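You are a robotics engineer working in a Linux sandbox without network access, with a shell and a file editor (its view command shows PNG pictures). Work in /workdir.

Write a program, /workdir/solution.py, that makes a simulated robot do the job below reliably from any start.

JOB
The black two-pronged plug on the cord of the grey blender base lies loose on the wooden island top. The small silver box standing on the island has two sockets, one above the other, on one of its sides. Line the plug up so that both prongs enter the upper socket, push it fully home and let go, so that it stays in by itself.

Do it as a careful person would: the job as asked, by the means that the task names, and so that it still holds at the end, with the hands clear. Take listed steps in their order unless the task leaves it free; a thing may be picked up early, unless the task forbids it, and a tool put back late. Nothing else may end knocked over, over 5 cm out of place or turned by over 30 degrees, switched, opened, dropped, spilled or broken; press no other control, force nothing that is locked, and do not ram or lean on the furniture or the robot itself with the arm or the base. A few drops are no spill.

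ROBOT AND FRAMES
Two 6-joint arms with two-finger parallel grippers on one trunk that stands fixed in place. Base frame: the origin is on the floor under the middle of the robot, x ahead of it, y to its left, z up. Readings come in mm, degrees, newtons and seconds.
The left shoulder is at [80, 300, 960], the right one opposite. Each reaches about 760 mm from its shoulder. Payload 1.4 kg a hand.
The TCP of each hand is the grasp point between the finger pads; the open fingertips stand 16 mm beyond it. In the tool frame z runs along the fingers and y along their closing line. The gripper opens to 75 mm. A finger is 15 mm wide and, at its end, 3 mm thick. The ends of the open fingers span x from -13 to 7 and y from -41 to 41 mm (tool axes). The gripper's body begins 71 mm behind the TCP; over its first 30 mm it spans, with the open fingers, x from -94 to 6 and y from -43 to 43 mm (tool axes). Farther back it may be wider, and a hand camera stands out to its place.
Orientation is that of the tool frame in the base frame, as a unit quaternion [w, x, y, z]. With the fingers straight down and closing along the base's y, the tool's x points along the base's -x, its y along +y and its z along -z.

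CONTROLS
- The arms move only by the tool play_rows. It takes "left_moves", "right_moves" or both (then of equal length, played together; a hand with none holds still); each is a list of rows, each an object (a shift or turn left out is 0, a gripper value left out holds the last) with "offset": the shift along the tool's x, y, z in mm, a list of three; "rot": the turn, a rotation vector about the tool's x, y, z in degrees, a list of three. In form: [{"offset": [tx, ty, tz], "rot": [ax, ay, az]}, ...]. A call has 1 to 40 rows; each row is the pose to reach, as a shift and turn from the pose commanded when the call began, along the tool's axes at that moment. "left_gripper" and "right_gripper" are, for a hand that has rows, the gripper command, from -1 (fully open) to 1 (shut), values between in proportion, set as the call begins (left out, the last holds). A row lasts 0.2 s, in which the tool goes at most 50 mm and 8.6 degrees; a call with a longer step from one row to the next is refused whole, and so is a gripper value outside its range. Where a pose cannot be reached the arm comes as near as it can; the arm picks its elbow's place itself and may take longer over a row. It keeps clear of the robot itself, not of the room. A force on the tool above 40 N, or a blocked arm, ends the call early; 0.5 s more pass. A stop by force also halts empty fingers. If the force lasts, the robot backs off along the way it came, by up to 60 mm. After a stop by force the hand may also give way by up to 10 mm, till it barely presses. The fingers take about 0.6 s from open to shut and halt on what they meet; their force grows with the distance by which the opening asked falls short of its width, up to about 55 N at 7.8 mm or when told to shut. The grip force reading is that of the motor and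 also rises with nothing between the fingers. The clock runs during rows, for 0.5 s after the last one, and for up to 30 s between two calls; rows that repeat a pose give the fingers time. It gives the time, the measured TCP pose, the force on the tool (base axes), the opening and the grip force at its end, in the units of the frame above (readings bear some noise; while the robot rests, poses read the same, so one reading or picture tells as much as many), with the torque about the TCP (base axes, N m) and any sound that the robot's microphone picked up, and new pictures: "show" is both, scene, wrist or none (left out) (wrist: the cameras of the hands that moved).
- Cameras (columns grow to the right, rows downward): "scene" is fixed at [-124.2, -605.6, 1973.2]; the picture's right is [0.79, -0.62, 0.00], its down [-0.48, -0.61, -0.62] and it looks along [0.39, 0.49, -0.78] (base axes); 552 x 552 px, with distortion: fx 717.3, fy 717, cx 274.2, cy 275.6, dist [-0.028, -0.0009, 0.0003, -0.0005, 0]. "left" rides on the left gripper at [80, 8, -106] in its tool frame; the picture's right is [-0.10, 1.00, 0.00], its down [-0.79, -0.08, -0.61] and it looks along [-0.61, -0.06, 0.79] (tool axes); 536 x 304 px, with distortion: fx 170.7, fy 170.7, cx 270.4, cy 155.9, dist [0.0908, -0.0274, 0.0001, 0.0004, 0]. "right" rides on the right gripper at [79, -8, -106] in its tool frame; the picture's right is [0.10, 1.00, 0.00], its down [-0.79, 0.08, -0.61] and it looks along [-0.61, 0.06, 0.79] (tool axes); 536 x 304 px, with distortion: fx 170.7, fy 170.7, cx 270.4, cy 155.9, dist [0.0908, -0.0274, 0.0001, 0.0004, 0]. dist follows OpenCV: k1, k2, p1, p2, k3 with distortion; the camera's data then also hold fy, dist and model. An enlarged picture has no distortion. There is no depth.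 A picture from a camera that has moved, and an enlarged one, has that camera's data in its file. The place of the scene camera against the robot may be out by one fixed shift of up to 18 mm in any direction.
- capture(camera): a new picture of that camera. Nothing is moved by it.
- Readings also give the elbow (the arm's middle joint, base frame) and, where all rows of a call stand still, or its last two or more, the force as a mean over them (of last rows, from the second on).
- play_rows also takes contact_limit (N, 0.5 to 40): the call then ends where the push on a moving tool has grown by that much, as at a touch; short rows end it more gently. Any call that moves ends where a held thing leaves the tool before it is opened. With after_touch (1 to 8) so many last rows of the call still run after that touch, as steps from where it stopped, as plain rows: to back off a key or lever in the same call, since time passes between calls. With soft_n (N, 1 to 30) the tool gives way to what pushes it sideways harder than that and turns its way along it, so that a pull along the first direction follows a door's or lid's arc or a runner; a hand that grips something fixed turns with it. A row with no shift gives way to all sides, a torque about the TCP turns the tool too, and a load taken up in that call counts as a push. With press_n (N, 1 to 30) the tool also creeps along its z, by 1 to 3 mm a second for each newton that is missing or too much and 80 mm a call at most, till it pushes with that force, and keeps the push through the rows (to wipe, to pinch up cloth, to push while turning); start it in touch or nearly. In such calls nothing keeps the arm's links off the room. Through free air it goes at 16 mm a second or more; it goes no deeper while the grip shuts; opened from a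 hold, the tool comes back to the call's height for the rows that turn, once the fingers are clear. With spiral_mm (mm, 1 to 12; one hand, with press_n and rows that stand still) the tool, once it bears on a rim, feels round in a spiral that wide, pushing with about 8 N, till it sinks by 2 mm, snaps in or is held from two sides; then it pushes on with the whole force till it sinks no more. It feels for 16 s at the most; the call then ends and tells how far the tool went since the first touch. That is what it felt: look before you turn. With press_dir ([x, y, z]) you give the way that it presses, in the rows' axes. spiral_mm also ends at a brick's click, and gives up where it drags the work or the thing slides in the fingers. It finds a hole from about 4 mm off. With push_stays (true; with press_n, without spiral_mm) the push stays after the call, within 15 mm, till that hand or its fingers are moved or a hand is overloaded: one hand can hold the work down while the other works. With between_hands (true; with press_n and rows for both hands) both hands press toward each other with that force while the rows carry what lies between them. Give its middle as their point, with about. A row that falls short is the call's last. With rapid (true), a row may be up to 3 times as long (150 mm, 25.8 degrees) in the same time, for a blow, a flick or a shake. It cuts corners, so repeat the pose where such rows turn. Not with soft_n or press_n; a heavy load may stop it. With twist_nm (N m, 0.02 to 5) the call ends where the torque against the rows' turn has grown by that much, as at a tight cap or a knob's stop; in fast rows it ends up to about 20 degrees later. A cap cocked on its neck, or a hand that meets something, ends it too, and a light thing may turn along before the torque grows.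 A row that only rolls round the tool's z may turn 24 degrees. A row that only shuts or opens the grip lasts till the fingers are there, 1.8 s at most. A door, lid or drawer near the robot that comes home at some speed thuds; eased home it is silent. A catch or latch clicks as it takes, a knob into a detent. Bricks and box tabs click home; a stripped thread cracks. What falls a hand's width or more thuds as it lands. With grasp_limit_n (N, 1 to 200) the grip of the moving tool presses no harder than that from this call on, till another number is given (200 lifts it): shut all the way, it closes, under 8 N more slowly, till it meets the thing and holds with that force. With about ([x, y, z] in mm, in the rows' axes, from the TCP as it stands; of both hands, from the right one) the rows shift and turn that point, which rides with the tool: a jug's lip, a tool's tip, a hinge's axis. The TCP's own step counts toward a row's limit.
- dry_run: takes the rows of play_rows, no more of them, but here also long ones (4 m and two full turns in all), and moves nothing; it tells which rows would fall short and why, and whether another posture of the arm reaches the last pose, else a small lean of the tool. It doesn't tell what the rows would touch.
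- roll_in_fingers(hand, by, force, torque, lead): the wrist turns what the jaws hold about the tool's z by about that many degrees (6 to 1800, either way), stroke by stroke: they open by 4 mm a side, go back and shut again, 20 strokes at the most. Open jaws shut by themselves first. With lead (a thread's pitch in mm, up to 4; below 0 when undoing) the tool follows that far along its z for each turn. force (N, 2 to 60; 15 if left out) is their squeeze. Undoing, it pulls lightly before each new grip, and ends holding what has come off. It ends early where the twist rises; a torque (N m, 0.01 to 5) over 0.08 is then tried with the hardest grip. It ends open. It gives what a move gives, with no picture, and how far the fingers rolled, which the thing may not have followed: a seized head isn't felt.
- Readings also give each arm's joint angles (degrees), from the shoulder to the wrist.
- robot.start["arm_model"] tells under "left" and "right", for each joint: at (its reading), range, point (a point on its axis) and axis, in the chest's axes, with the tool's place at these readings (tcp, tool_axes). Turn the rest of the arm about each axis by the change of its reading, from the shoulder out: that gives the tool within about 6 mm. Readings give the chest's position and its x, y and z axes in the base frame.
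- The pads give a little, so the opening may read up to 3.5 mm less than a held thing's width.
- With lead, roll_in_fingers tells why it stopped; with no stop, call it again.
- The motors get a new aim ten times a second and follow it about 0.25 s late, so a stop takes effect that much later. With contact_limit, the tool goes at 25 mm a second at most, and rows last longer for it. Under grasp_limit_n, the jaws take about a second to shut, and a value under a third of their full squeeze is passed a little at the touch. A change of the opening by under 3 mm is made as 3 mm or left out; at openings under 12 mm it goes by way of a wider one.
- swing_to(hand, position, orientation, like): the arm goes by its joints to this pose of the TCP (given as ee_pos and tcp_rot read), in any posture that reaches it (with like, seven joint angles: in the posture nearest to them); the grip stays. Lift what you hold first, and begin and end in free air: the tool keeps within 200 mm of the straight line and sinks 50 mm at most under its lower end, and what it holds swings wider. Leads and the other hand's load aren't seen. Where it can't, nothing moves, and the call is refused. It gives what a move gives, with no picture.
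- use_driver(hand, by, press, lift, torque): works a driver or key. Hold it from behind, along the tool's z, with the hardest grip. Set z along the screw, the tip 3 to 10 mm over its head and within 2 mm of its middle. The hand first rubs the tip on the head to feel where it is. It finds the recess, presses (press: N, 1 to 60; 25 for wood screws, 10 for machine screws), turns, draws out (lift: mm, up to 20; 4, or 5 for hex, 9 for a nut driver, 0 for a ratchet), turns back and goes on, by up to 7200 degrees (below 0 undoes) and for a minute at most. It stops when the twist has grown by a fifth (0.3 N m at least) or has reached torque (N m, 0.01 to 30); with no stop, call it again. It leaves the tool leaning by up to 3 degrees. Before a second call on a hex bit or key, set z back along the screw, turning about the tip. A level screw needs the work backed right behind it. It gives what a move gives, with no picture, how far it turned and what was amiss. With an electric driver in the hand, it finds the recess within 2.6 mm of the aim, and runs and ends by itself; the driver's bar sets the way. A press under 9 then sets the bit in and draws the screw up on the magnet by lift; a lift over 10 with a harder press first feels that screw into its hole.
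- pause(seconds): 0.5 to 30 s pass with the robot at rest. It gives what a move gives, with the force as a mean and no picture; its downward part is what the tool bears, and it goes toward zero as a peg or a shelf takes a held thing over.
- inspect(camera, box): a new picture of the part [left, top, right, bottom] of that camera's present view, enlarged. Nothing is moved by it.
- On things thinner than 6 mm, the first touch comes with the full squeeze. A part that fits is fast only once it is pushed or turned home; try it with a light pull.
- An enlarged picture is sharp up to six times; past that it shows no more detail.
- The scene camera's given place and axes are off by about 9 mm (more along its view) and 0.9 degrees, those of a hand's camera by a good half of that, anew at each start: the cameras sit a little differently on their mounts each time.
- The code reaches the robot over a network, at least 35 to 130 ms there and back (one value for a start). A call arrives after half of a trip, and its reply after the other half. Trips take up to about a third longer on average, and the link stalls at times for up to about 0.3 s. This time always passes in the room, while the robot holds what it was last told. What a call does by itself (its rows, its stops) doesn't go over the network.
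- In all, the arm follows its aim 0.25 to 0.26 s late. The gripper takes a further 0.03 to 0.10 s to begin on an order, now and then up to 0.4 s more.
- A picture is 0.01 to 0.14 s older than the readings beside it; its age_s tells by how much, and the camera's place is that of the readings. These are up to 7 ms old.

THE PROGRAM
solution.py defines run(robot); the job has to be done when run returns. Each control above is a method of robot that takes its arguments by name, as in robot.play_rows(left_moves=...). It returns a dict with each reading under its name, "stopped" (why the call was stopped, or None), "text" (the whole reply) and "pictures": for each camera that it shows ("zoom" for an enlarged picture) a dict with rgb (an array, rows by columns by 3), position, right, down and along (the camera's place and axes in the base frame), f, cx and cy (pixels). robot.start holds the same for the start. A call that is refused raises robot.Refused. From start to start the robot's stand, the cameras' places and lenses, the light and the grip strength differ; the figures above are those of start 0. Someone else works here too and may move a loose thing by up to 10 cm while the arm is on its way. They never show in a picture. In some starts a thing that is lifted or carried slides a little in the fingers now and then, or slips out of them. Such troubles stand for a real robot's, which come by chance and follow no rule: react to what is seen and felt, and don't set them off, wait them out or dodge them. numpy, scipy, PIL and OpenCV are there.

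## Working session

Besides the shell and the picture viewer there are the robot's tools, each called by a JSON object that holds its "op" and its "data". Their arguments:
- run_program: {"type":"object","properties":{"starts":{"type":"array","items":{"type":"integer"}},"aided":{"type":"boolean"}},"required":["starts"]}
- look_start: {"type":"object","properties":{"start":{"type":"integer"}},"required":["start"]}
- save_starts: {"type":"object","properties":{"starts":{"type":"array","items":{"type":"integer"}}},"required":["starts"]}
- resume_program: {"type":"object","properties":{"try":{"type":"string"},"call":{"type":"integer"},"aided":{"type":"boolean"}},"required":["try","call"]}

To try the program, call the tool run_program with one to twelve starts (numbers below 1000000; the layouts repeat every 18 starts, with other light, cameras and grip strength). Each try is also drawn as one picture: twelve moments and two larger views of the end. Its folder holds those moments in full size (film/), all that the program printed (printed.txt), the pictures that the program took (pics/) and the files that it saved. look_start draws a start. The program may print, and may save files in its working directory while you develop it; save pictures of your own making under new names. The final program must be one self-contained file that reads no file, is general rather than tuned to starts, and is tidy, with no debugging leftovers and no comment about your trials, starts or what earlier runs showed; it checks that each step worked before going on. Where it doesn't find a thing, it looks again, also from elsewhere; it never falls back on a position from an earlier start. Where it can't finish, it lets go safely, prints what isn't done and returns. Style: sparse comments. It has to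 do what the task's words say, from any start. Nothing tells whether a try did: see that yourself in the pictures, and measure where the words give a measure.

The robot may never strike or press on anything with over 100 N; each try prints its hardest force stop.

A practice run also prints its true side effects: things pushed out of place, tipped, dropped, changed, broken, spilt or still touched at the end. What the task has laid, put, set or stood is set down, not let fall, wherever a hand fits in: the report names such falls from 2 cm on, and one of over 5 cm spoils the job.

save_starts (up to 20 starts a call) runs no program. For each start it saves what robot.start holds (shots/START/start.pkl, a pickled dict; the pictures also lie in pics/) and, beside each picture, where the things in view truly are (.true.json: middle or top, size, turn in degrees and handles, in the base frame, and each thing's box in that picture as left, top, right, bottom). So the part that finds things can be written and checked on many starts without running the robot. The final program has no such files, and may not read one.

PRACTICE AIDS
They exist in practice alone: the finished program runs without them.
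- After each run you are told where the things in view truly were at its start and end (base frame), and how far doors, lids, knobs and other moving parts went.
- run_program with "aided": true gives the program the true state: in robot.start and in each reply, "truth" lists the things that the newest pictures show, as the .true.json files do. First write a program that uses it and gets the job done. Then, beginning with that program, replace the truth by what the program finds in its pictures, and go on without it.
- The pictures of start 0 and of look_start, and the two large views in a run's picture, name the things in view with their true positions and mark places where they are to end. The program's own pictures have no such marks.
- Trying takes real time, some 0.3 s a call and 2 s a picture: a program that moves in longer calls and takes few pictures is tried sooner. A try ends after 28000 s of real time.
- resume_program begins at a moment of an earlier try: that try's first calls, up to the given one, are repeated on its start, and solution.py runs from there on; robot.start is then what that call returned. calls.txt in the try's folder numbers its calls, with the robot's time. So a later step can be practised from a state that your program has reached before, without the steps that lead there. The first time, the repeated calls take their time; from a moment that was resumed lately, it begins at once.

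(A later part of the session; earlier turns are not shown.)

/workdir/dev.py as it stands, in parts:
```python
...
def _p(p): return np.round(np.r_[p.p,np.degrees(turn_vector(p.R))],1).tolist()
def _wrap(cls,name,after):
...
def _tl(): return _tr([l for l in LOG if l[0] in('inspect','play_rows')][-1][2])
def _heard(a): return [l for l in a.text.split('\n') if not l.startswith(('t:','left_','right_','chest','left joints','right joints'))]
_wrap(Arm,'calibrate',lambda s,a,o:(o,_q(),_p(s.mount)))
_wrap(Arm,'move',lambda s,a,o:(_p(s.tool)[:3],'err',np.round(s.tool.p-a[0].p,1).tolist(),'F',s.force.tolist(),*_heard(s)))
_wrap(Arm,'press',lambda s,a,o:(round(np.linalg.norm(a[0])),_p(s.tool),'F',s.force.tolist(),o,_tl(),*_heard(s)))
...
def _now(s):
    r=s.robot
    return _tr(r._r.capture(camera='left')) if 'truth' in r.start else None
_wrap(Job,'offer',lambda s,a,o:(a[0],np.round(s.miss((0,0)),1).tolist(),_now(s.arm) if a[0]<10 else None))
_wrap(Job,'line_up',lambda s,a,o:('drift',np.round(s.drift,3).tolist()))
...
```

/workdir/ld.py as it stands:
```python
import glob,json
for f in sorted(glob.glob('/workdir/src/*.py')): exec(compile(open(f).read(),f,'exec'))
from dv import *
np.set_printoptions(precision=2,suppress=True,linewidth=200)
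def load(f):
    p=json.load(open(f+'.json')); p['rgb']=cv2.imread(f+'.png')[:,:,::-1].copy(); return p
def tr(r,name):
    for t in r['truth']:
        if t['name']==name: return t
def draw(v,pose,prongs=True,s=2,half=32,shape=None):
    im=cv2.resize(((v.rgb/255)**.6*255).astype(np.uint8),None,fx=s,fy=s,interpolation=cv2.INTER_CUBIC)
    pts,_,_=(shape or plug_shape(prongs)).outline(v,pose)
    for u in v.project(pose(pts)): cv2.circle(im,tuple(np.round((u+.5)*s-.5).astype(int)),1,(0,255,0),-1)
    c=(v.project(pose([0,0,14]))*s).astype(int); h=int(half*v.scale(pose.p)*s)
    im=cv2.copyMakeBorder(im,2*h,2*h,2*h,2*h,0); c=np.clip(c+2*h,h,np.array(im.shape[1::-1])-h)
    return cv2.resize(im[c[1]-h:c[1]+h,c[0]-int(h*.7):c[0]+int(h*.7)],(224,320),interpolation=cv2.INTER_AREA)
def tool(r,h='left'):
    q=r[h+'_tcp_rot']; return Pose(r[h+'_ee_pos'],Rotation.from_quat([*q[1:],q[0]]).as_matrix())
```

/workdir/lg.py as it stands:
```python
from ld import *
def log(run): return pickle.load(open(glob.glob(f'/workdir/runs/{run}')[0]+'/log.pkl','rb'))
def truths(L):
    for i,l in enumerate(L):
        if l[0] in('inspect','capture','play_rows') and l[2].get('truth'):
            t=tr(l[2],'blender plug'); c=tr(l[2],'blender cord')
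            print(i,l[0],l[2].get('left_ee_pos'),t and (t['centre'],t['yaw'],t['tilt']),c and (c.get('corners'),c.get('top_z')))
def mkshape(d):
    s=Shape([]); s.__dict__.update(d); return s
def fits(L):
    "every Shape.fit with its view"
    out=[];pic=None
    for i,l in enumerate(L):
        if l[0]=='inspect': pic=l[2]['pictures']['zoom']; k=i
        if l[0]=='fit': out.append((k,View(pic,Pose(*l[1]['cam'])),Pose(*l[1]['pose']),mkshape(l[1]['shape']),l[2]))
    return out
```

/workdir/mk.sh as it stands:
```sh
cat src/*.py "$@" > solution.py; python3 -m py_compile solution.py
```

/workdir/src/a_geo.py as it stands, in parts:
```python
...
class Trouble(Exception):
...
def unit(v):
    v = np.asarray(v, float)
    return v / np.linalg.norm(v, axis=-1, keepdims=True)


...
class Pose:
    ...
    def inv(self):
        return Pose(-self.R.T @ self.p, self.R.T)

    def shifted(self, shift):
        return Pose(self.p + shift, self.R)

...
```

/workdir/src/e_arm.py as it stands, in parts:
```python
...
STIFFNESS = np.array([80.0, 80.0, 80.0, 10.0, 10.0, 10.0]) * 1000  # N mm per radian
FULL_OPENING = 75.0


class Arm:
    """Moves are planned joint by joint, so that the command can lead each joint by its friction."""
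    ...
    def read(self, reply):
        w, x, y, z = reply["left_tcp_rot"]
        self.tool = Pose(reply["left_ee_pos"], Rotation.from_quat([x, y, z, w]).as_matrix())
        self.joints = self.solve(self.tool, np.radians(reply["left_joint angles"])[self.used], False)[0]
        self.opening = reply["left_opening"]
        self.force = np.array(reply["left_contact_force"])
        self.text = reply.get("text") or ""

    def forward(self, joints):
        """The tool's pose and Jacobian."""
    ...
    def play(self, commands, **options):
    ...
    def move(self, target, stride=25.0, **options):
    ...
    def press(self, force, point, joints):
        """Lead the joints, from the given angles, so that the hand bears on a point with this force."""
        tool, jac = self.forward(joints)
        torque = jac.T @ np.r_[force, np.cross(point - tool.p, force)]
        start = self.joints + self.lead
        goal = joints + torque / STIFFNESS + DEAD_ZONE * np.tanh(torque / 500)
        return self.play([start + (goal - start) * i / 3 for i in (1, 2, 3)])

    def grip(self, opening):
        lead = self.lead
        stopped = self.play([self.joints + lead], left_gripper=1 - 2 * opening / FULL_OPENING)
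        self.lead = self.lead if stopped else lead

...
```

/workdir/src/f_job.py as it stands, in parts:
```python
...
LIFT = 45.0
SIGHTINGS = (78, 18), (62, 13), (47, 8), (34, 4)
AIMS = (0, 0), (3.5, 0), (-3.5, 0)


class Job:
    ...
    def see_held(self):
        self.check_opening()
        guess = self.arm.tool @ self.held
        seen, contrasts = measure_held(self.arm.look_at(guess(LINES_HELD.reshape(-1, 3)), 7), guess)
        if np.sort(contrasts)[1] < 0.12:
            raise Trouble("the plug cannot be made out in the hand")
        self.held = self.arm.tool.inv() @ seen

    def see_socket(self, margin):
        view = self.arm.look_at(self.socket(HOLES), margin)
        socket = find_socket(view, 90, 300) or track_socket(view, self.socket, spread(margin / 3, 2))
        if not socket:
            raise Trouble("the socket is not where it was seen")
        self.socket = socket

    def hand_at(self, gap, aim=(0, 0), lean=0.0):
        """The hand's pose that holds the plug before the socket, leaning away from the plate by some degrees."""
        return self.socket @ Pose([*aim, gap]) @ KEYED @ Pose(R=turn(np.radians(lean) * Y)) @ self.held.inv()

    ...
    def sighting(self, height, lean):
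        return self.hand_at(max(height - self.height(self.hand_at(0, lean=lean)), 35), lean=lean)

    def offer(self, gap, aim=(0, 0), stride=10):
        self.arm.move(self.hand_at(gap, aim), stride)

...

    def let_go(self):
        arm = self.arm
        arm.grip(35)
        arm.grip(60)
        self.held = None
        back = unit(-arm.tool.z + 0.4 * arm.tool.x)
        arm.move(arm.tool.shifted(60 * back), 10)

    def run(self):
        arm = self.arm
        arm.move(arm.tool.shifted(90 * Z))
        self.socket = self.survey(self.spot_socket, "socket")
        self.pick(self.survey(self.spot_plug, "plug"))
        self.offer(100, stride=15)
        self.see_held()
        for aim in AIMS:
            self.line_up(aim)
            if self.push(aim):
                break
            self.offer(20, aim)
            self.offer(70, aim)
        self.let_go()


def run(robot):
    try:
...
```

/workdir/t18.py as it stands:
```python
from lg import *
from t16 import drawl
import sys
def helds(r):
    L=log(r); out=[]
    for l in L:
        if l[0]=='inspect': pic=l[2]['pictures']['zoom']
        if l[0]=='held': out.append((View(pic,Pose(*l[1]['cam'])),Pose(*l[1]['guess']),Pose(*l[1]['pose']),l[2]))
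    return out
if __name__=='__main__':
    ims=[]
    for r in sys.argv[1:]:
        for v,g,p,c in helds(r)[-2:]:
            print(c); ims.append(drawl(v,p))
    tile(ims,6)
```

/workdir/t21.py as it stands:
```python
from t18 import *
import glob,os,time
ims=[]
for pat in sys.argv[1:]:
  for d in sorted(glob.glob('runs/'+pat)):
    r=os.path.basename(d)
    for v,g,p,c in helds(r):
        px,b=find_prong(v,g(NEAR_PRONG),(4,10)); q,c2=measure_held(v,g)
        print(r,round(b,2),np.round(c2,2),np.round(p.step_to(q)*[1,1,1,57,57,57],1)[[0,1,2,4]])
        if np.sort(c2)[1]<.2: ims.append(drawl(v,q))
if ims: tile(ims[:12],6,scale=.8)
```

```bash
cd /workdir && python3 - <<'E'
import pickle,numpy as np,glob
np.set_printoptions(precision=1,suppress=True,linewidth=200)
out=pickle.load(open(sorted(glob.glob('runs/*_start1/map.pkl'))[-1],'rb'))
for k in sorted(range(len(out)),key=lambda k:(k%3,out[k][0,11+k%3])):
    r=out[k]; j=np.argmin(np.abs(r[:,1]-3.2))
    print(k,'ang',r[j,11:14],r[j,9:11].astype(int),int(r[j,15]-r[j,14]),'face',r[j,[0,2]]+18*np.radians([(r[j,9]%360-180),(r[j,10]-90)]),'|',' '.join('%d,%d,%d'%tuple(x[3:6]) for x in r if x[4]<5),r[-1,6:8])
E
```

```text
36 ang [-8.2 -0.3  1.8] [-180   99] 26 face [-0.1  4.2] | 0,3,1 0,3,-1 1,3,-1 2,3,-3 2,3,-4 3,2,-3 3,1,-3 3,2,-3 3,2,-3 4,2,-3 [-4.5  6.7]
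9 ang [-7.2 -0.1  1.9] [180  98] 25 face [0.6 0.6] | 1,4,-2 1,1,3 1,1,2 2,3,0 2,3,-1 2,3,-2 3,3,-2 3,1,-2 4,1,-2 5,1,-2 [-3.   4.9]
3 ang [-6.8 -0.4  2.3] [-180   97] 26 face [1.3 3.8] | 1,4,2 1,3,2 1,2,2 0,1,2 2,1,3 2,1,2 3,1,2 4,1,3 4,1,3 4,1,3 [-3.8  5. ]
15 ang [-5.4 -0.6  2.2] [180  96] 24 face [0.3 1.8] | 0,4,0 0,2,1 1,2,1 0,1,1 1,2,1 2,2,-1 2,2,-1 2,1,0 3,1,0 4,1,0 [-3.6  5.1]
33 ang [-4.1 -0.6  2.1] [-180   95] 24 face [-0.6  4.8] | -1,4,0 -1,4,0 -1,2,3 -1,1,4 -1,1,4 0,1,4 0,1,5 1,1,6 1,1,7 2,1,7 2,1,7 [-3.3  5.3]
30 ang [-3.5 -0.3  1.9] [-180   94] 23 face [0.2 1.2] | 0,2,0 0,2,0 0,2,0 0,2,0 0,2,0 0,2,0 1,2,0 1,2,0 1,2,0 1,2,0 [-9.3  7.6]
6 ang [-3.  -0.2  2. ] [180  93] 23 face [0.1 0.6] | 0,4,-2 0,3,0 0,2,0 0,2,0 1,2,0 1,2,0 1,2,0 1,2,0 1,2,0 1,2,0 [-9.8  7.8]
18 ang [ 1.5 -0.2  2. ] [180  89] 21 face [0.8 1.3] | 1,4,2 0,2,0 0,2,0 0,2,0 1,2,0 1,2,0 1,2,0 1,2,0 1,2,0 1,2,0 1,2,0 [-11.5   9.6]
39 ang [2.7 0.6 2.6] [-179   88] 22 face [-0.3 -6.7] | -2,4,2 0,4,-6 0,4,-6 -1,1,-4 -1,0,-2 [-0.9  3.6]
24 ang [ 2.  -0.3  2.4] [180  89] 21 face [1.8 0. ] | 1,4,1 2,4,1 1,2,0 1,2,0 1,2,0 1,2,0 1,2,0 1,2,0 1,2,0 1,2,0 [-11.1  10.5]
27 ang [ 5.  -0.2  2.3] [-180   86] 24 face [0.9 4.8] | 2,4,6 1,3,6 2,3,7 2,2,9 1,1,9 2,1,10 2,1,10 3,1,11 3,1,11 [-4.1  4.8]
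0 ang [ 5.4 -0.4  2. ] [180  85] 24 face [-0.3  3.5] | -1,4,6 -1,3,5 0,1,7 0,1,6 1,1,7 0,1,7 2,1,7 2,1,7 2,1,7 3,1,7 [-2.8  5.2]
21 ang [ 5.8 -0.2  2. ] [180  85] 23 face [-0.5 -1. ] | 0,4,1 0,4,1 0,3,0 0,2,0 0,2,0 0,2,0 0,2,0 0,2,0 0,2,0 1,2,0 [-8.9  7.4]
12 ang [ 6.1 -0.4  2.1] [180  84] 24 face [0.7 3.6] | 0,4,3 1,4,5 1,3,5 1,3,7 1,1,8 0,1,8 1,1,9 2,1,10 2,1,10 2,1,10 4,1,11 4,1,11 [-2.1  4.6]
28 ang [ 0.1 -8.8  1.9] [180  90] 24 face [-0.3  0.2] | -1,4,1 -1,4,1 0,3,0 0,3,0 0,2,0 0,2,0 0,2,0 1,2,0 1,2,0 1,2,0 [-8.2  7.3]
19 ang [ 0.  -5.3  1.6] [179  90] 23 face [-0.3  0. ] | 0,2,0 1,2,0 1,2,0 1,2,0 1,2,0 1,2,0 1,2,0 1,2,0 1,2,0 1,2,0 [-11.4  10.1]
25 ang [-0.1 -5.1  2.2] [179  90] 23 face [-0.2  1.9] | 0,4,2 0,4,2 0,3,2 0,2,2 0,2,0 1,2,0 1,2,0 1,2,0 1,2,0 1,2,0 1,2,0 [-9.7  9.3]
31 ang [-0.  -2.4  2. ] [-180   91] 22 face [-0.5  0.5] | -1,4,0 0,2,0 0,2,0 0,2,0 0,2,0 0,2,0 1,2,0 1,2,0 1,2,0 [-8.3  7.2]
4 ang [ 0.1 -1.5  2.1] [180  90] 22 face [ 0.5 -0.2] | 0,3,0 0,2,0 0,2,0 0,2,0 1,2,0 1,2,0 1,2,0 1,2,0 1,2,0 1,2,0 [-9.9  9.1]
22 ang [-0.4 -0.4  2.2] [180  91] 22 face [-0.8 -0.3] | -1,4,0 0,3,0 0,3,0 0,2,0 0,2,0 0,2,0 0,2,0 0,2,0 1,2,0 1,2,0 [-7.7  6.8]
13 ang [0.  2.  2.2] [180  91] 20 face [-0.4  0.2] | 1,4,3 1,4,3 0,2,0 0,2,0 0,2,0 0,2,0 1,2,0 1,2,0 1,2,0 1,2,0 1,2,0 [-9.   8.3]
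37 ang [-0.2  2.7  2.4] [-179   91] 21 face [0.3 0.6] | 0,3,0 0,3,0 0,2,0 0,2,0 1,2,0 1,2,0 1,2,0 1,2,0 1,2,0 1,2,0 [-9.1  8.6]
10 ang [0.  3.4 1.9] [180  91] 21 face [-0.8  0.6] | -1,4,1 -1,4,1 0,3,0 0,3,0 0,2,0 0,2,0 1,2,0 1,2,0 1,2,0 1,2,0 1,2,0 [-8.3  8.6]
16 ang [-0.   3.6  1.8] [179  91] 21 face [-1.  -2.5] | 0,4,-2 -1,4,-3 0,2,0 0,2,0 0,2,0 0,2,0 0,2,0 0,2,0 1,2,0 1,2,0 1,2,0 1,2,0 [-9.7  8.4]
1 ang [0.  4.3 1.8] [180  90] 21 face [-1.5 -1.9] | -1,3,-2 -1,3,-2 -1,2,-2 0,2,0 0,2,0 0,2,0 0,2,0 1,2,0 1,2,0 1,2,0 [-7.7  7.1]
7 ang [-0.4  4.6  1.8] [179  91] 22 face [0.9 3. ] | 1,4,2 1,3,3 2,2,2 2,2,2 3,0,2 [-1.5  3.4]
34 ang [0.  7.3 2.2] [-180   91] 23 face [ 2.2 -1.9] | 2,4,-2 2,3,-2 2,2,-2 2,2,-2 3,1,-1 3,1,-1 3,1,0 4,0,-1 [-3.9  4.4]
26 ang [-0.2 -0.2 -6.4] [171  90] 21 face [1. 1.] | 4,4,2 4,4,1 1,2,0 1,2,0 1,2,0 1,2,0 2,2,0 2,2,0 [-13.    9.7]
29 ang [-0.2 -0.3 -6.1] [172  90] 21 face [-0.3  0.1] | 2,2,0 2,2,0 2,2,0 2,2,0 2,2,0 2,2,0 2,2,0 2,1,0 [-13.3  10.3]
32 ang [ 0.3  0.4 -4.3] [174  90] 20 face [-0.6 -4.3] | 2,3,-5 3,2,-3 3,2,-3 3,2,-2 4,2,-2 4,2,-2 5,1,-2 5,1,-2 6,1,-2 7,1,-2 [-3.3  4.5]
35 ang [ 0.1  0.2 -3.1] [175  90] 21 face [ 1.1 -3.4] | 2,4,-4 3,3,-4 3,3,-4 2,2,-3 3,1,-2 4,1,-3 4,1,-3 5,1,-3 5,1,-3 6,1,-3 [-3.5  4.5]
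2 ang [ 0.1  0.2 -1.9] [176  90] 21 face [-0.8 -2.2] | 1,3,-3 1,2,0 1,2,0 1,2,0 1,2,0 1,2,0 1,2,0 1,2,0 1,2,0 1,2,0 [-8.2  6.9]
11 ang [-0.2 -0.2  0.3] [178  91] 21 face [0.5 1.3] | 1,4,1 0,2,0 0,2,0 0,2,0 1,2,0 1,2,0 1,2,0 1,2,0 1,2,0 1,2,0 1,2,0 [-11.2   9. ]
8 ang [0.1 0.1 1.5] [179  90] 21 face [-0.1  0.3] | 0,4,1 0,3,0 0,2,0 0,2,0 1,2,0 1,2,0 1,2,0 1,2,0 1,2,0 1,2,0 1,2,0 [-9.6  9.2]
20 ang [-0.2 -0.   4.1] [-178   91] 21 face [0.4 0.9] | 0,4,0 0,4,0 0,3,0 0,2,0 0,2,0 0,2,0 0,2,0 0,2,0 0,2,0 0,2,0 [-6.6  7. ]
5 ang [-0.3 -0.2  5.4] [-177   91] 21 face [0.  0.1] | 0,4,0 -1,4,0 0,3,0 0,2,0 0,2,0 0,2,0 0,2,0 0,2,0 0,2,0 0,2,0 0,2,0 [-5.9  6.3]
14 ang [-0.3 -0.4  5.5] [-177   91] 22 face [0.6 2.6] | 0,4,2 0,2,3 0,2,2 0,2,2 0,1,3 0,1,3 1,1,4 1,1,4 2,1,4 2,1,4 3,1,4 [-1.9  2.8]
38 ang [-0.1 -0.2  7.4] [-174   91] 21 face [2.1 1.9] | 0,4,1 0,3,2 0,2,2 1,1,2 1,1,2 1,1,1 2,1,1 3,1,1 3,1,1 4,1,1 [-2.4  5. ]
17 ang [0.3 0.1 8.4] [-174   91] 21 face [0.2 0.5] | -1,4,2 -1,4,0 -1,4,0 -1,3,0 0,3,0 0,2,0 0,2,0 0,2,0 1,1,1 1,1,1 [-4.6  4.6]
23 ang [ 0.1  0.3 10. ] [-173   91] 21 face [1.4 1.2] | -2,4,-4 -1,3,0 -1,3,0 -1,3,0 -1,3,0 -1,3,0 -1,3,0 -1,3,0 0,3,1 0,2,4 1,2,5 [-2.5  3.9]
```

```bash
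cd /workdir && cat > t23.py <<'E'
from lg import *
L=log('021_start1')
class R: pass
r=R(); r.start=L[0][2]; a=Arm(r)
J=[l[1] for l in L if l[0]=='joints']
cum=np.cumsum([j['cmd']-(j['q0']+j['lead']) for j in J],0)+J[0]['q0']
q=np.array([j['q1'] for j in J]); e=np.degrees(cum-q); dq=np.degrees(np.array([j['q1']-j['q0'] for j in J]))
T,jac=a.forward(q[60]); print(np.degrees(q[60]),T.p,T.z); print((jac[:3]*np.pi/180).round(2)); print(jac[3:].round(2))
np.set_printoptions(precision=2)
for i in range(60,100): print(i,e[i]-np.median(e[50:150],0),dq[i])
E
python3 t23.py
```

```text
[ 35.61  41.62 101.11 -48.55 109.88  92.31] [586.2 -58.1 982.6] [ 0.96 -0.27 -0.07]
[[ -6.25   0.32  -2.48  -0.23   1.53   0.05]
 [ -9.18  -0.23   1.78   0.16   2.58  -0.  ]
 [ -0.   -10.76  -7.7   -4.27   0.02   0.77]]
[[ 0.    0.58  0.58  0.58  0.06 -0.96]
 [ 0.    0.81  0.81  0.81 -0.04  0.27]
 [-1.    0.   -0.   -0.    1.    0.07]]
60 [ 0.31  0.42 -0.74  0.47 -0.29  0.17] [ 0.05  0.12 -0.07 -0.17  0.17 -0.05]
61 [ 0.29  0.55 -0.89  0.44 -0.61  0.08] [ 0.12 -0.03 -0.03  0.12  0.41  0.11]
62 [-0.16 -0.15  0.06 -0.05 -0.05  0.35] [ 0.07 -0.04  0.06 -0.11  0.54 -0.14]
63 [-0.44 -1.38  0.97 -0.18 -0.28 -0.03] [-0.61 -0.08  1.02 -0.95 -0.14  0.08]
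64 [-0.42 -0.03  1.14 -0.79 -0.37 -0.35] [-3.04  0.81  2.16 -6.75 -9.04 -2.34]
65 [ 0.02 -0.12  0.05 -0.44  0.12 -0.  ] [ 0.32  0.82 -0.24 -0.64  0.03 -0.66]
66 [-0.06 -0.15  0.06  0.36  0.21  0.2 ] [ 0.46  0.2  -0.76  0.25  0.46  0.35]
67 [-0.   -0.15 -0.03  0.73  0.43  0.2 ] [ 0.02  0.12 -0.22  0.09  0.02 -0.  ]
68 [-0.11 -0.08  0.2  -0.03  0.13  0.14] [ 0.29  0.02 -0.51  1.22  0.65  0.06]
69 [-0.03 -0.17  0.16  0.1   0.22  0.14] [ 0.02  0.18 -0.14 -0.04  0.02  0.  ]
70 [ 0.01 -0.01  0.04  0.07  0.25  0.14] [ 0.07 -0.07 -0.05  0.12  0.07  0.  ]
71 [-0.03 -0.02  0.12  0.18  0.28  0.16] [ 0.15  0.1  -0.26 -0.02  0.08 -0.01]
72 [-0.05  0.1   0.12  0.34  0.26  0.03] [ 0.12 -0.02 -0.18 -0.07  0.12  0.12]
73 [ 0.    0.13 -0.05  0.59  0.2   0.08] [ 0.05  0.06 -0.01 -0.17  0.16 -0.05]
74 [ 0.01  0.27 -0.22  0.54  0.03  0.11] [ 0.09 -0.06 -0.01  0.14  0.27 -0.03]
75 [ 0.03  0.3  -0.37  0.74 -0.14  0.08] [ 0.09  0.06 -0.03 -0.1   0.27  0.03]
76 [ 0.13  0.39 -0.55  0.83 -0.03  0.08] [0. 0. 0. 0. 0. 0.]
77 [ 0.18  0.41 -0.72  1.1  -0.1   0.13] [ 0.05  0.07 -0.01 -0.18  0.16 -0.05]
78 [ 0.23  0.49 -0.77  0.95 -0.16  0.09] [ 0.05  0.01 -0.14  0.24  0.17  0.05]
79 [ 0.19  0.57 -0.94  1.09 -0.49  0.17] [ 0.14  0.01 -0.01 -0.05  0.43 -0.08]
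80 [ 0.29  0.66 -1.13  1.18 -0.39  0.17] [ 0.  0.  0. -0.  0.  0.]
81 [-0.27 -0.54  0.45 -0.03 -0.33  0.04] [ 0.01 -0.04  0.15 -0.25  0.36  0.06]
82 [-0.38 -1.5   0.88 -0.38 -0.13  0.11] [-0.87 -0.29  1.53 -0.85 -0.76 -0.07]
83 [-0.01  0.27  0.97 -0.68  0.15  0.36] [ 0.58  0.64  0.71 -3.97  3.09  5.24]
84 [-0.08 -0.13  0.05 -0.11  0.14  0.33] [ 0.54  1.54 -0.56  0.    0.5   0.18]
85 [-0.06 -1.25 -0.07 -0.09  0.39  0.  ] [ 0.17 -0.05 -0.49  0.32  0.    0.08]
86 [ 0.04 -1.21 -0.06 -0.09  0.71 -0.23] [ 0.07 -0.06 -0.41  0.19  0.08  0.11]
87 [ 0.03 -0.17  0.02 -0.12  0.47 -0.3 ] [ 0.23  0.02 -0.26  0.15  0.68 -0.17]
88 [ 0.02 -0.04  0.07 -0.23  0.51 -0.32] [ 0.11 -0.04 -0.23  0.2   0.06  0.02]
89 [ 0.   -0.1  -0.05  0.18  0.48 -0.21] [ 0.12  0.15 -0.07 -0.32  0.13 -0.11]
90 [ 0.01 -0.04  0.12  0.1   0.36 -0.37] [ 0.09  0.03 -0.35  0.17  0.22  0.16]
91 [ 0.04  0.01  0.14  0.13  0.4  -0.21] [ 0.07  0.04 -0.21  0.06  0.07 -0.17]
92 [ 0.1   0.08 -0.04  0.24  0.45 -0.21] [ 0.04  0.02 -0.   -0.01  0.04 -0.  ]
93 [ 0.02  0.16 -0.17  0.19  0.37 -0.37] [ 0.18  0.01 -0.05  0.14  0.18  0.16]
94 [ 0.08  0.03 -0.02  0.27  0.2  -0.21] [ 0.04  0.22 -0.34  0.02  0.27 -0.17]
95 [ 0.14  0.14 -0.18  0.27  0.2  -0.29] [ 0.03 -0.02 -0.02  0.09  0.1   0.08]
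96 [ 0.23  0.1   0.06 -0.    0.   -0.37] [ 0.01  0.14 -0.44  0.36  0.3   0.08]
97 [ 0.3   0.12 -0.01  0.16 -0.05 -0.32] [ 0.03  0.06 -0.12 -0.07  0.15 -0.06]
98 [ 0.36  0.06 -0.02  0.23 -0.21 -0.32] [ 0.04  0.16 -0.17  0.03  0.27 -0.  ]
99 [ 0.39  0.21 -0.23  0.2  -0.36 -0.29] [ 0.07 -0.06  0.01  0.12  0.24 -0.03]
```

```bash
cd /workdir && python3 - <<'E'
s=open('src/e_arm.py').read()
s=s.replace('''    def grip(self, opening):''','''    def turn_joint(self, index, angle, rows=1):
        """Only this joint is told to move, so friction holds the others where they are."""
        start, step = self.joints + self.lead, np.eye(6)[index] * angle / rows
        stopped = self.play([start + step * i for i in range(1, rows + 1)])
        if stopped:
            raise Trouble(f"a move was stopped ({stopped})")

    def sweep(self, index, point):
        """How a point that rides with the hand moves, per radian of a joint."""
        tool, jac = self.forward(self.joints)
        return jac[:3, index] + np.cross(jac[3:, index], point - tool.p)

    def grip(self, opening):''')
s=s.replace('FULL_OPENING = 75.0\n','FULL_OPENING = 75.0\nSWIVEL, WRIST_PITCH, WRIST_ROLL = 0, 3, 5\n')
open('src/e_arm.py','w').write(s)

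s=open('src/f_job.py').read()
s=s.replace('''SIGHTINGS = (78, 18), (62, 13), (47, 8), (34, 4)
AIMS = (0, 0), (3.5, 0), (-3.5, 0)
''','''SIGHTINGS = (80, 18), (70, 15), (58, 11), (46, 7.5), (34, 4)
MOUTH = 2.5
AIMS = (0, 0), (-3, 0), (3, 0), (0, -3), (0, 3), (-3.2, -3), (3.2, 3), (-3.2, 3), (3.2, -3)
''')
a=s.index('    def offer(self'); b=s.index('    def let_go')
s=s[:a]+'''    def face(self):
        return self.arm.tool(self.held.p)

    def slant(self):
        """The sideways run of the swivel joint's arc, per millimetre of gap."""
        way = self.arm.sweep(SWIVEL, self.face()) @ self.socket.R
        return way[:2] / way[2]

    def offer(self, gap, aim=(0, 0), stride=10):
        self.arm.move(self.hand_at(gap, aim + self.slant() * min(gap - MOUTH, 10)), stride)

    def miss(self, aim):
        """How far from the aim the swivel joint alone would land the plug."""
        face = self.socket.inv()(self.face())
        return face[:2] - self.slant() * (face[2] - MOUTH) - aim

    def line_up(self):
        """The camera ends behind the plate's plane, so the drift of the sightings is carried forward.
        The first one is left out of that: the joints came to it from the other side of their play."""
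        heights, places = [], []
        for height, lean in SIGHTINGS:
            self.arm.move(self.sighting(height, lean), 10)
            self.see_held()
            self.see_socket(12 if heights else 30)
            heights.append(self.height(self.arm.tool))
            places.append(self.socket.p)
        self.drift, place = np.polyfit(heights[1:], places[1:], 1)
        self.socket = Pose(place + self.drift * self.height(self.hand_at(0)), self.socket.R)
        self.offer(28)
        self.see_held()
        self.offer(16)

    def take_aim(self, aim):
        arm = self.arm
        for gap in 11, 10, 9, 9:
            self.offer(gap, aim)
            if abs(self.miss(aim)[0]) < 0.6 and abs(self.miss(aim)[1]) < 6:
                break
        for _ in range(10):
            high = self.miss(aim)[1]
            if abs(high) < 0.4:
                break
            joint = WRIST_PITCH if abs(high) > 1.3 else WRIST_ROLL
            arm.turn_joint(joint, -np.clip(high, -2.5, 2.5) / (arm.sweep(joint, self.face()) @ self.socket.y))

    def enter(self):
        """Bring the plug lightly onto the plate. In the holes it no longer slides when the arm reaches on."""
        arm = self.arm
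        gap = self.socket.inv()(self.face())[2]
        arm.turn_joint(SWIVEL, -(gap + 9) / (arm.sweep(SWIVEL, self.face()) @ self.socket.z), 12)
        for depth in 6, 10:
            before = self.face()
            arm.move(arm.tool.shifted(-depth * self.socket.z), 2)
        return np.linalg.norm(self.face() - before) < 2.2

    def push_home(self):
        arm = self.arm
        arm.press(np.zeros(3), self.face(), arm.joints)
        joints, face = arm.joints, self.face()
        for newtons in 8, 14, 19, 23, 27, 31, 35, 39:
            stopped = arm.press(-newtons * self.socket.z, face, joints)
            if stopped or "snap" in arm.text or np.linalg.norm(arm.force) > 35:
                break
        arm.press(np.zeros(3), face, joints)
        before = self.face()
        arm.press(2.5 * self.socket.z, face, joints)
        fast = np.linalg.norm(self.face() - before) < 5
        arm.press(np.zeros(3), face, arm.joints)
        return fast

    def plug_in(self):
        self.line_up()
        for aim in AIMS:
            self.take_aim(aim)
            if self.enter() and self.push_home():
                return True
            self.arm.move(self.arm.tool.shifted(12 * self.socket.z), 4)
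        return False

'''+s[b:]
s=s.replace('''        back = unit(-arm.tool.z + 0.4 * arm.tool.x)
        arm.move(arm.tool.shifted(60 * back), 10)
''','''        arm.move(arm.tool.shifted(-60 * arm.tool.z), 10)
''')
a=s.index('        for aim in AIMS:\n            self.line_up(aim)'); b=s.index('        self.let_go()\n\n\ndef run')
s=s[:a]+'        self.plug_in()\n'+s[b:]
open('src/f_job.py','w').write(s)

s=open('dev.py').read()
s=s.replace('''_wrap(Job,'offer',lambda s,a,o:(a[0],np.round(s.miss((0,0)),1).tolist(),_now(s.arm) if a[0]<10 else None))''',
'''_wrap(Job,'offer',lambda s,a,o:(a[0],np.round(s.miss((0,0)),1).tolist(),_tl()))
_wrap(Arm,'turn_joint',lambda s,a,o:(a[0],round(np.degrees(a[1]),2),_p(s.tool)[:3],_tl(),'F',s.force.tolist(),*_heard(s)))
_fc=lambda s:np.round(s.socket.inv()(s.face()),1).tolist()
_wrap(Job,'take_aim',lambda s,a,o:(a[0],'miss',np.round(s.miss(a[0]),1).tolist(),_fc(s),_tl()))
_wrap(Job,'enter',lambda s,a,o:(o,_fc(s),_tl()))
_wrap(Job,'push_home',lambda s,a,o:(o,_fc(s),_tl()))
_wrap(Job,'let_go',lambda s,a,o:(_tl(),))''')
s=s.replace('''_wrap(Arm,'move',lambda s,a,o:(_p(s.tool)[:3],'err',np.round(s.tool.p-a[0].p,1).tolist(),''','''_wrap(Arm,'move',lambda s,a,o:(_p(s.tool)[:3],'err',np.round(s.tool.p-a[0].p,1).tolist(),_tl(),''')
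open('dev.py','w').write(s)
E
sh mk.sh dev.py
```

```text
(no output)
```

{"op": "run_program", "data": {"starts": [0,1,2], "aided": true}}

```text
start 0: the program ran to its end; ended at 22 s after 22 calls; force stops 0; side effects: blender plug is still touched; picture: runs/022_start0/film.png
truly, at the start (base frame, mm): blender plug middle [500.0, 100.0, 918.0], turned -179.0 degrees; island outlet upper socket middle [490.0, -76.0, 998.0], turned -180.0 degrees; wind-up timer middle [529.0, 372.0, 942.0], turned 20.0 degrees; timer dial middle [539.0, 345.0, 944.0], turned to 0.0 degrees (shut 0.0, open 300.0); thing middle [490.0, -130.0, 965.0], turned -180.0 degrees; blender cord middle [557.0, 57.0, 949.0]; blender speed dial middle [680.0, 243.0, 985.0], turned to 0.0 degrees (shut 0.0, open 120.0); blender middle [680.0, 150.0, 975.0], turned -180.0 degrees; blender drive middle [680.0, 150.0, 1046.0], turned to -0.0 degrees (shut 0.0, open 180.0); boiled potato middle [748.0, 334.0, 926.0]; mashing bowl middle [750.0, 330.0, 936.0], turned 180.0 degrees
truly, at the end (base frame, mm): blender plug middle [499.0, 98.0, 945.0], turned -179.0 degrees; island outlet upper socket middle [490.0, -76.0, 998.0], turned -180.0 degrees; blender cord middle [561.0, 54.0, 963.0]; blender middle [680.0, 150.0, 975.0], turned -180.0 degrees; blender drive middle [680.0, 150.0, 1046.0], turned to -0.0 degrees (shut 0.0, open 180.0); thing middle [490.0, -130.0, 965.0], turned -180.0 degrees; blender speed dial middle [680.0, 243.0, 985.0], turned to 0.0 degrees (shut 0.0, open 120.0); timer dial middle [539.0, 345.0, 944.0], turned to 0.0 degrees (shut 0.0, open 300.0); kitchen scale middle [720.0, -50.0, 909.0], turned 0.0 degrees; wind-up timer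 middle [529.0, 372.0, 942.0], turned 20.0 degrees; mashing bowl middle [750.0, 330.0, 936.0], turned 180.0 degrees; boiled potato middle [748.0, 334.0, 926.0]; kitchen scale tare button middle [775.0, -136.0, 919.0], slid to -0.0 (shut 0.0, open 2.0)
truly, parts that move: timer dial turns from 0 (shut) to 300 (open) degrees: 0 at the start, 0 to 0 on the way, 0 at the end; blender speed dial turns from 0 (shut) to 120 (open) degrees: 0 at the start, 0 to 0 on the way, 0 at the end; blender drive turns from 0 (shut) to 180 (open) degrees: -0 at the start, -0 to -0 on the way, -0 at the end; kitchen scale tare button slides from 0 (shut) to 2 (open) mm: -0 at the start, -0 to -0 on the way, -0 at the end
Not done: the plug cannot be made out in the hand

start 1: the program ran to its end; ended at 59 s after 60 calls; force stops 0; side effects: none; picture: runs/022_start1/film.png
truly, at the start (base frame, mm): blender plug middle [600.0, 100.0, 918.0], turned -179.0 degrees; island outlet upper socket middle [590.0, -76.0, 998.0], turned -180.0 degrees; wind-up timer middle [629.0, 372.0, 942.0], turned 20.0 degrees; timer dial middle [639.0, 345.0, 944.0], turned to 0.0 degrees (shut 0.0, open 300.0); thing middle [590.0, -130.0, 965.0], turned -180.0 degrees; blender cord middle [657.0, 57.0, 949.0]; blender middle [780.0, 150.0, 975.0], turned -180.0 degrees; blender drive middle [780.0, 150.0, 1046.0], turned to -0.0 degrees (shut 0.0, open 180.0)
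truly, at the end (base frame, mm): blender plug middle [590.0, -55.0, 989.0], turned 180.0 degrees; island outlet upper socket middle [590.0, -76.0, 998.0], turned -180.0 degrees; thing middle [590.0, -130.0, 965.0], turned -180.0 degrees; blender cord middle [666.0, 13.0, 972.0]; kitchen scale middle [820.0, -50.0, 909.0], turned 0.0 degrees; blender middle [780.0, 150.0, 975.0], turned -180.0 degrees; blender drive middle [780.0, 150.0, 1046.0], turned to -0.0 degrees (shut 0.0, open 180.0); kitchen scale tare button middle [875.0, -136.0, 919.0], slid to -0.0 (shut 0.0, open 2.0); blender speed dial middle [780.0, 243.0, 985.0], turned to 0.0 degrees (shut 0.0, open 120.0); timer dial middle [639.0, 345.0, 944.0], turned to 0.0 degrees (shut 0.0, open 300.0); wind-up timer middle [629.0, 372.0, 942.0], turned 20.0 degrees
truly, parts that move: timer dial turns from 0 (shut) to 300 (open) degrees: 0 at the start, 0 to 0 on the way, 0 at the end; blender drive turns from 0 (shut) to 180 (open) degrees: -0 at the start, -0 to -0 on the way, -0 at the end; blender speed dial turns from 0 (shut) to 120 (open) degrees: 0 at the start, 0 to 0 on the way, 0 at the end; kitchen scale tare button slides from 0 (shut) to 2 (open) mm: -0 at the start, -0 to -0 on the way, -0 at the end

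start 2: the program ran to its end; ended at 163 s after 130 calls; force stops 0; side effects: none; picture: runs/022_start2/film.png
truly, at the start (base frame, mm): blender plug middle [550.0, 100.0, 918.0], turned -179.0 degrees; island outlet upper socket middle [540.0, -76.0, 998.0], turned -180.0 degrees; wind-up timer middle [579.0, 372.0, 942.0], turned 20.0 degrees; timer dial middle [589.0, 345.0, 944.0], turned to 0.0 degrees (shut 0.0, open 300.0); thing middle [540.0, -130.0, 965.0], turned -180.0 degrees; blender cord middle [607.0, 57.0, 949.0]; blender speed dial middle [730.0, 243.0, 985.0], turned to 0.0 degrees (shut 0.0, open 120.0); blender middle [730.0, 150.0, 975.0], turned -180.0 degrees; blender drive middle [730.0, 150.0, 1046.0], turned to -0.0 degrees (shut 0.0, open 180.0); boiled potato middle [798.0, 334.0, 926.0]; mashing bowl middle [800.0, 330.0, 936.0], turned 180.0 degrees
truly, at the end (base frame, mm): blender plug middle [559.0, -29.0, 915.0], turned -151.0 degrees; island outlet upper socket middle [540.0, -76.0, 998.0], turned -180.0 degrees; thing middle [540.0, -130.0, 965.0], turned -180.0 degrees; blender cord middle [609.0, 14.0, 941.0]; kitchen scale middle [770.0, -50.0, 909.0], turned 0.0 degrees; blender middle [730.0, 150.0, 975.0], turned -180.0 degrees; blender drive middle [730.0, 150.0, 1046.0], turned to -0.0 degrees (shut 0.0, open 180.0); kitchen scale tare button middle [825.0, -136.0, 919.0], slid to -0.0 (shut 0.0, open 2.0); blender speed dial middle [730.0, 243.0, 985.0], turned to 0.0 degrees (shut 0.0, open 120.0); timer dial middle [589.0, 345.0, 944.0], turned to 0.0 degrees (shut 0.0, open 300.0); wind-up timer middle [579.0, 372.0, 942.0], turned 20.0 degrees
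truly, parts that move: timer dial turns from 0 (shut) to 300 (open) degrees: 0 at the start, 0 to 0 on the way, 0 at the end; blender speed dial turns from 0 (shut) to 120 (open) degrees: 0 at the start, 0 to 0 on the way, 0 at the end; blender drive turns from 0 (shut) to 180 (open) degrees: -0 at the start, -0 to -0 on the way, -0 at the end; kitchen scale tare button slides from 0 (shut) to 2 (open) mm: -0 at the start, -0 to -0 on the way, -0 at the end
```

```bash
cd /workdir && for d in runs/022*; do echo == $d; cat $d/printed.txt; sed -n '/see_held/,$p' $d/notes.txt | grep -v '^move' | sed 's/\[0\.[0-9]*, [0-9., ]*\] \[/[/; s/\.0\b//g; s/, /,/g' | cut -c1-130 | head -60; done
```

```text
== runs/022_start0
Not done: the plug cannot be made out in the hand
see_held TROUBLE the plug cannot be made out in the hand
== runs/022_start1
see_held tip [1.7,-0.6,12.3] pitch 0.5 [599,103,951,-180,1]
offer 100 [41.9,-2.9] [582,53,979,177,89]
see_held tip [1.5,-0.7,12.3] pitch 0.4 [582,53,979,177,89]
see_held tip [1.9,-0.7,12.5] pitch 0.7 [582,14,986,159,89]
see_socket [601.5,-73.9,980.8] [0,0.4,-0.3] h 89.7 centre [8.7,-3.3,86.4]
see_held tip [2,-1,12.5] pitch 0.8 [595,5,990,162,90]
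see_socket [600,-76.2,981.2] [0.1,0.5,-0.3] h 72.1 centre [-4.9,0,77.3]
see_held tip [1.7,-0.7,12.4] pitch 0.7 [594,1,982,167,90]
see_socket [600.2,-76,981.7] [0.2,0.3,-0.3] h 57.2 centre [-3.9,-7.9,73.7]
see_held tip [1.8,-0.7,12.4] pitch 0.7 [593,0,991,170,90]
see_socket [599.6,-76,981.7] [0.3,0.3,-0.3] h 47.3 centre [-2.9,1.3,73]
see_held tip [1.8,-1,12.4] pitch 0.7 [591,-4,990,174,89]
see_socket [599.4,-75.7,981.4] [0.4,0.4,-0.3] h 33.6 centre [-1.6,-0.4,68.5]
offer 28 [9.7,2.6] [595,-25,994,178,90]
see_held tip [1.6,-0.6,12.4] pitch 0.5 [595,-25,994,178,90]
offer 16 [2.8,2.2] [596,-36,993,178,90]
line_up drift [0.017,-0.013,-0.005]
offer 11 [0.8,-1.2] [593,-43,989,178,89]
offer 10 [-0.3,-0.1] [594,-44,990,178,90]
take_aim (0,0) miss [-0.3,-0.1] [-5.1,-0.1,9.8] [594,-44,990,178,90]
turn_joint 0 1.97 [585.1,-57,982.3] [590,-52,989,178,90] F [-1.3,2.8,1.1]
enter True [-2.9,-0.8,-1.6] [591,-54,989,-180,90]
press 0 [587.4,-59.3,982,-60.9,81.8,-81.1] F [-14.6,11.4,0.2] None [591,-54,989,-180,90]
press 8 [585,-62.3,982.9,-60.5,81.8,-81.6] F [-14.7,20.6,0.8] None [591,-54,989,-180,90]
press 14 [582.5,-65.4,983.6,-60,82.3,-82.1] F [-15.4,25.1,1.3] None [590,-55,989,180,90] heard: snap
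press 0 [586.2,-59.9,982.1,-60.5,81.8,-81.1] F [-11.4,9.1,-1] None [590,-55,989,-180,90]
press 3 [588.7,-56.6,981.4,-61.1,81.4,-80.6] F [-14.7,9.8,0.1] None [590,-55,989,-180,90]
press 0 [586.4,-60,981.7,-60.7,81.8,-80.9] F [-17.8,13,1.6] None [590,-55,989,180,90]
push_home True [-2.1,-1,-2.1] [590,-55,989,180,90]
grip 35 35.1 None [590,-55,989,180,90]
grip 60 60 None [590,-55,989,180,90]
let_go [590,-55,989,180,90]
== runs/022_start2
see_held tip [4.9,-0.7,11.4] pitch -1.2 [550,101,953,-179,6]
offer 100 [50.1,-7.8] [559,51,983,179,87]
see_held tip [4.6,-0.8,11.4] pitch -1.5 [559,51,983,179,87]
see_held tip [4.8,-0.9,11.4] pitch -1.3 [558,6,998,160,88]
see_socket [538.8,-72.7,1005.1] [-4.3,-1,0.4] h 81.5 centre [-17.4,7.9,78.4]
see_held tip [4.9,-0.9,11.5] pitch -1.2 [548,3,985,162,90]
see_socket [537.3,-74.3,1005.7] [-4.3,-1.4,0.5] h 74.9 centre [-7.4,-5,76.2]
see_held tip [4.9,-0.9,11.5] pitch -1.2 [543,-3,987,167,90]
see_socket [537.1,-73.9,1006] [-4.4,-1.5,0.5] h 57.1 centre [-3.2,-2.4,69.7]
see_held tip [4.9,-0.9,11.5] pitch -1.2 [543,-4,990,171,90]
see_socket [536.4,-73.7,1006.4] [-4.4,-1.5,0.6] h 46.3 centre [-3.4,-0,68.9]
see_held tip [4.7,-0.9,11.4] pitch -1.3 [542,-7,989,174,90]
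see_socket [536,-73.3,1006.3] [-4.4,-1.9,0.7] h 34.4 centre [-2.6,-1.5,66]
offer 28 [13.3,6.7] [544,-24,1001,178,90]
see_held tip [4.7,-0.9,11.4] pitch -1.3 [544,-24,1001,178,90]
offer 16 [1.8,-0.3] [547,-37,995,178,90]
line_up drift [0.035,-0.024,-0.016]
offer 11 [1.6,-4.3] [543,-43,990,178,89]
offer 10 [-0.5,0] [544,-45,994,178,90]
take_aim (0,0) miss [-0.5,0] [-6.1,0.4,9.7] [544,-45,994,178,90]
turn_joint 0 2.26 [522.4,-56.5,1009.3] [538,-54,997,177,90] F [0.3,3.2,0.1]
enter False [-8.8,4.3,-3.7] [548,-55,1000,-180,90]
offer 11 [-5.3,-1] [545,-50,993,177,89]
offer 10 [-2.8,2] [546,-46,996,177,90]
turn_joint 3 0.43 [531.8,-44.3,1007.6] [546,-45,995,177,90] F [2.8,-1.3,-1.7]
turn_joint 5 -1.32 [531.5,-44.7,1007.2] [546,-44,995,177,89] F [2.7,-1.7,-2.1]
turn_joint 5 -0.72 [532.2,-43.4,1006.7] [546,-44,995,177,89] F [1.6,-1.7,-2.9]
take_aim (-3,0) miss [1.2,0.1] [-8.8,0.6,11.5] [546,-44,995,177,89]
turn_joint 0 2.46 [522.5,-56.5,1007.3] [539,-54,995,177,88] F [3.4,-0.8,-2.9]
enter False [-6.2,4.1,-3.2] [546,-55,1000,179,89]
offer 11 [2.5,-1.6] [540,-47,992,177,89]
turn_joint 3 -0.34 [525.8,-46.1,1006.9] [540,-46,994,177,89] F [0.9,-1.9,-2.2]
turn_joint 5 -0.57 [525,-46.9,1007.7] [540,-46,995,177,89] F [2.1,-2.5,-2.8]
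turn_joint 3 0.3 [525.3,-46.8,1008.5] [540,-46,996,177,89] F [2.8,-3.5,-3.7]
turn_joint 3 0.49 [525.1,-47,1008.4] [540,-46,996,177,89] F [3.1,-2.9,-2.7]
turn_joint 3 0.47 [525.3,-46.7,1007.8] [540,-46,996,177,89] F [3.2,-2.4,-2.5]
turn_joint 3 0.31 [525.2,-46.8,1007.6] [540,-46,996,177,89] F [1.3,-1.1,-2.9]
turn_joint 5 -1.23 [525,-46.7,1006.1] [540,-46,994,177,88] F [1.2,-1.7,-2.1]
turn_joint 5 0.53 [524.8,-46.7,1005.9] [540,-46,994,177,88] F [3.3,-2.5,-2.8]
turn_joint 5 0.75 [524.9,-46.5,1006.1] [540,-46,994,177,89] F [4,-2.6,-3]
turn_joint 5 0.45 [525.5,-46.1,1004.8] [540,-46,992,177,89] F [1.8,-1.7,-3.8]
take_aim (3,0) miss [0.3,-1.8] [-1.8,-1.5,8.9] [540,-46,992,177,89]
turn_joint 0 2.19 [517.6,-56.5,1005.2] [534,-54,993,176,89] F [2.6,0.4,-1.4]
enter False [-2,4.5,-3.4] [542,-55,999,179,90]
offer 11 [-0.5,1.9] [541,-49,997,172,90]
turn_joint 3 0.54 [527,-48.9,1005] [541,-49,994,172,90] F [-1.3,0.9,2.1]
turn_joint 3 0.37 [526.9,-49,1004.4] [541,-49,993,171,90] F [0.3,0.4,0.8]
turn_joint 5 -1.04 [526.9,-48.8,1003.7] [542,-49,992,171,89] F [-0.6,0.7,0.1]
take_aim (0,-3) miss [-2.9,-2.7,6.2] [542,-49,992,171,89]
turn_joint 0 1.85 [521.8,-55.6,1003.4] [538,-53,992,172,89] F [2.3,0.4,0.2]
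enter False [-8.2,-0.3,-2.1] [548,-54,995,175,89]
offer 11 [-1.4,-4.9] [541,-52,989,171,88]
offer 10 [-0.2,11.2] [545,-43,1005,173,90]
offer 9 [-0.1,7.3] [544,-44,1002,174,90]
turn_joint 3 0.54 [528.1,-45.9,1009.4] [544,-44,998,174,90] F [0.4,0.8,0.4]
take_aim (0,3) miss [-4.9,3.4,9] [544,-44,998,174,90]
turn_joint 0 2.17 [520.3,-56.4,1009.1] [537,-54,998,173,90] F [1.2,1.9,1.5]
enter False [-7,1.3,-2.6] [547,-54,996,176,90]
offer 11 [-4.3,-0.9] [544,-50,994,172,90]
offer 10 [-4.1,-1.4] [547,-47,993,172,90]
```

```bash
cd /workdir && cat runs/022_start0/notes.txt | tail -12 | cut -c1-150; python3 t21.py '022_start0'
```

```text
follow_plug [505.1, 95.1, 886.7, -2.2, 0.4, 1.3] 0.75 [500.0, 100.0, 918.0, -179.0, 0]
move [455.4, 98.0, 963.3] err [-0.6, 1.1, 1.6] [500.0, 100.0, 918.0, -179.0, 0] F [-0.9, -0.4, 1.8]
follow_plug [509.9, 98.3, 887.9, -2.4, 1.0, 0.1] 0.82 [500.0, 100.0, 918.0, -179.0, 0]
move [475.5, 101.2, 949.7] err [0.1, 0.3, -1.5] [500.0, 100.0, 918.0, -179.0, 0] F [-3.2, 2.0, 0.8]
follow_plug [510.2, 99.2, 889.1, -2.9, 0.5, -0.3] 0.87 [500.0, 100.0, 918.0, -179.0, 0]
move [489.2, 98.2, 911.2] err [-1.4, -1.1, -0.7] [500.0, 100.0, 918.0, -179.0, 0] F [0.0, 0.2, 2.2]
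move [497.5, 99.3, 907.4] err [0.9, 0.0, 1.5] [500.0, 100.0, 918.0, -179.0, 0] F [-4.0, 1.6, 1.1]
grip 30 29.9 None [500.0, 100.0, 918.0, -179.0, 0]
grip 0 19.2 None [500.0, 97.0, 919.0, -179.0, 3]
grip 0 19.2 None [501.0, 97.0, 919.0, -179.0, 3]
move [497.9, 100.2, 947.7] err [-1.2, 1.1, -5.7] [499.0, 98.0, 945.0, -179.0, 5] F [-3.3, 3.2, -3.2]
see_held TROUBLE the plug cannot be made out in the hand
022_start0 0.22 [0.2  0.4  0.07 0.   0.   1.25 0.33] [0. 0. 0. 0.]
```

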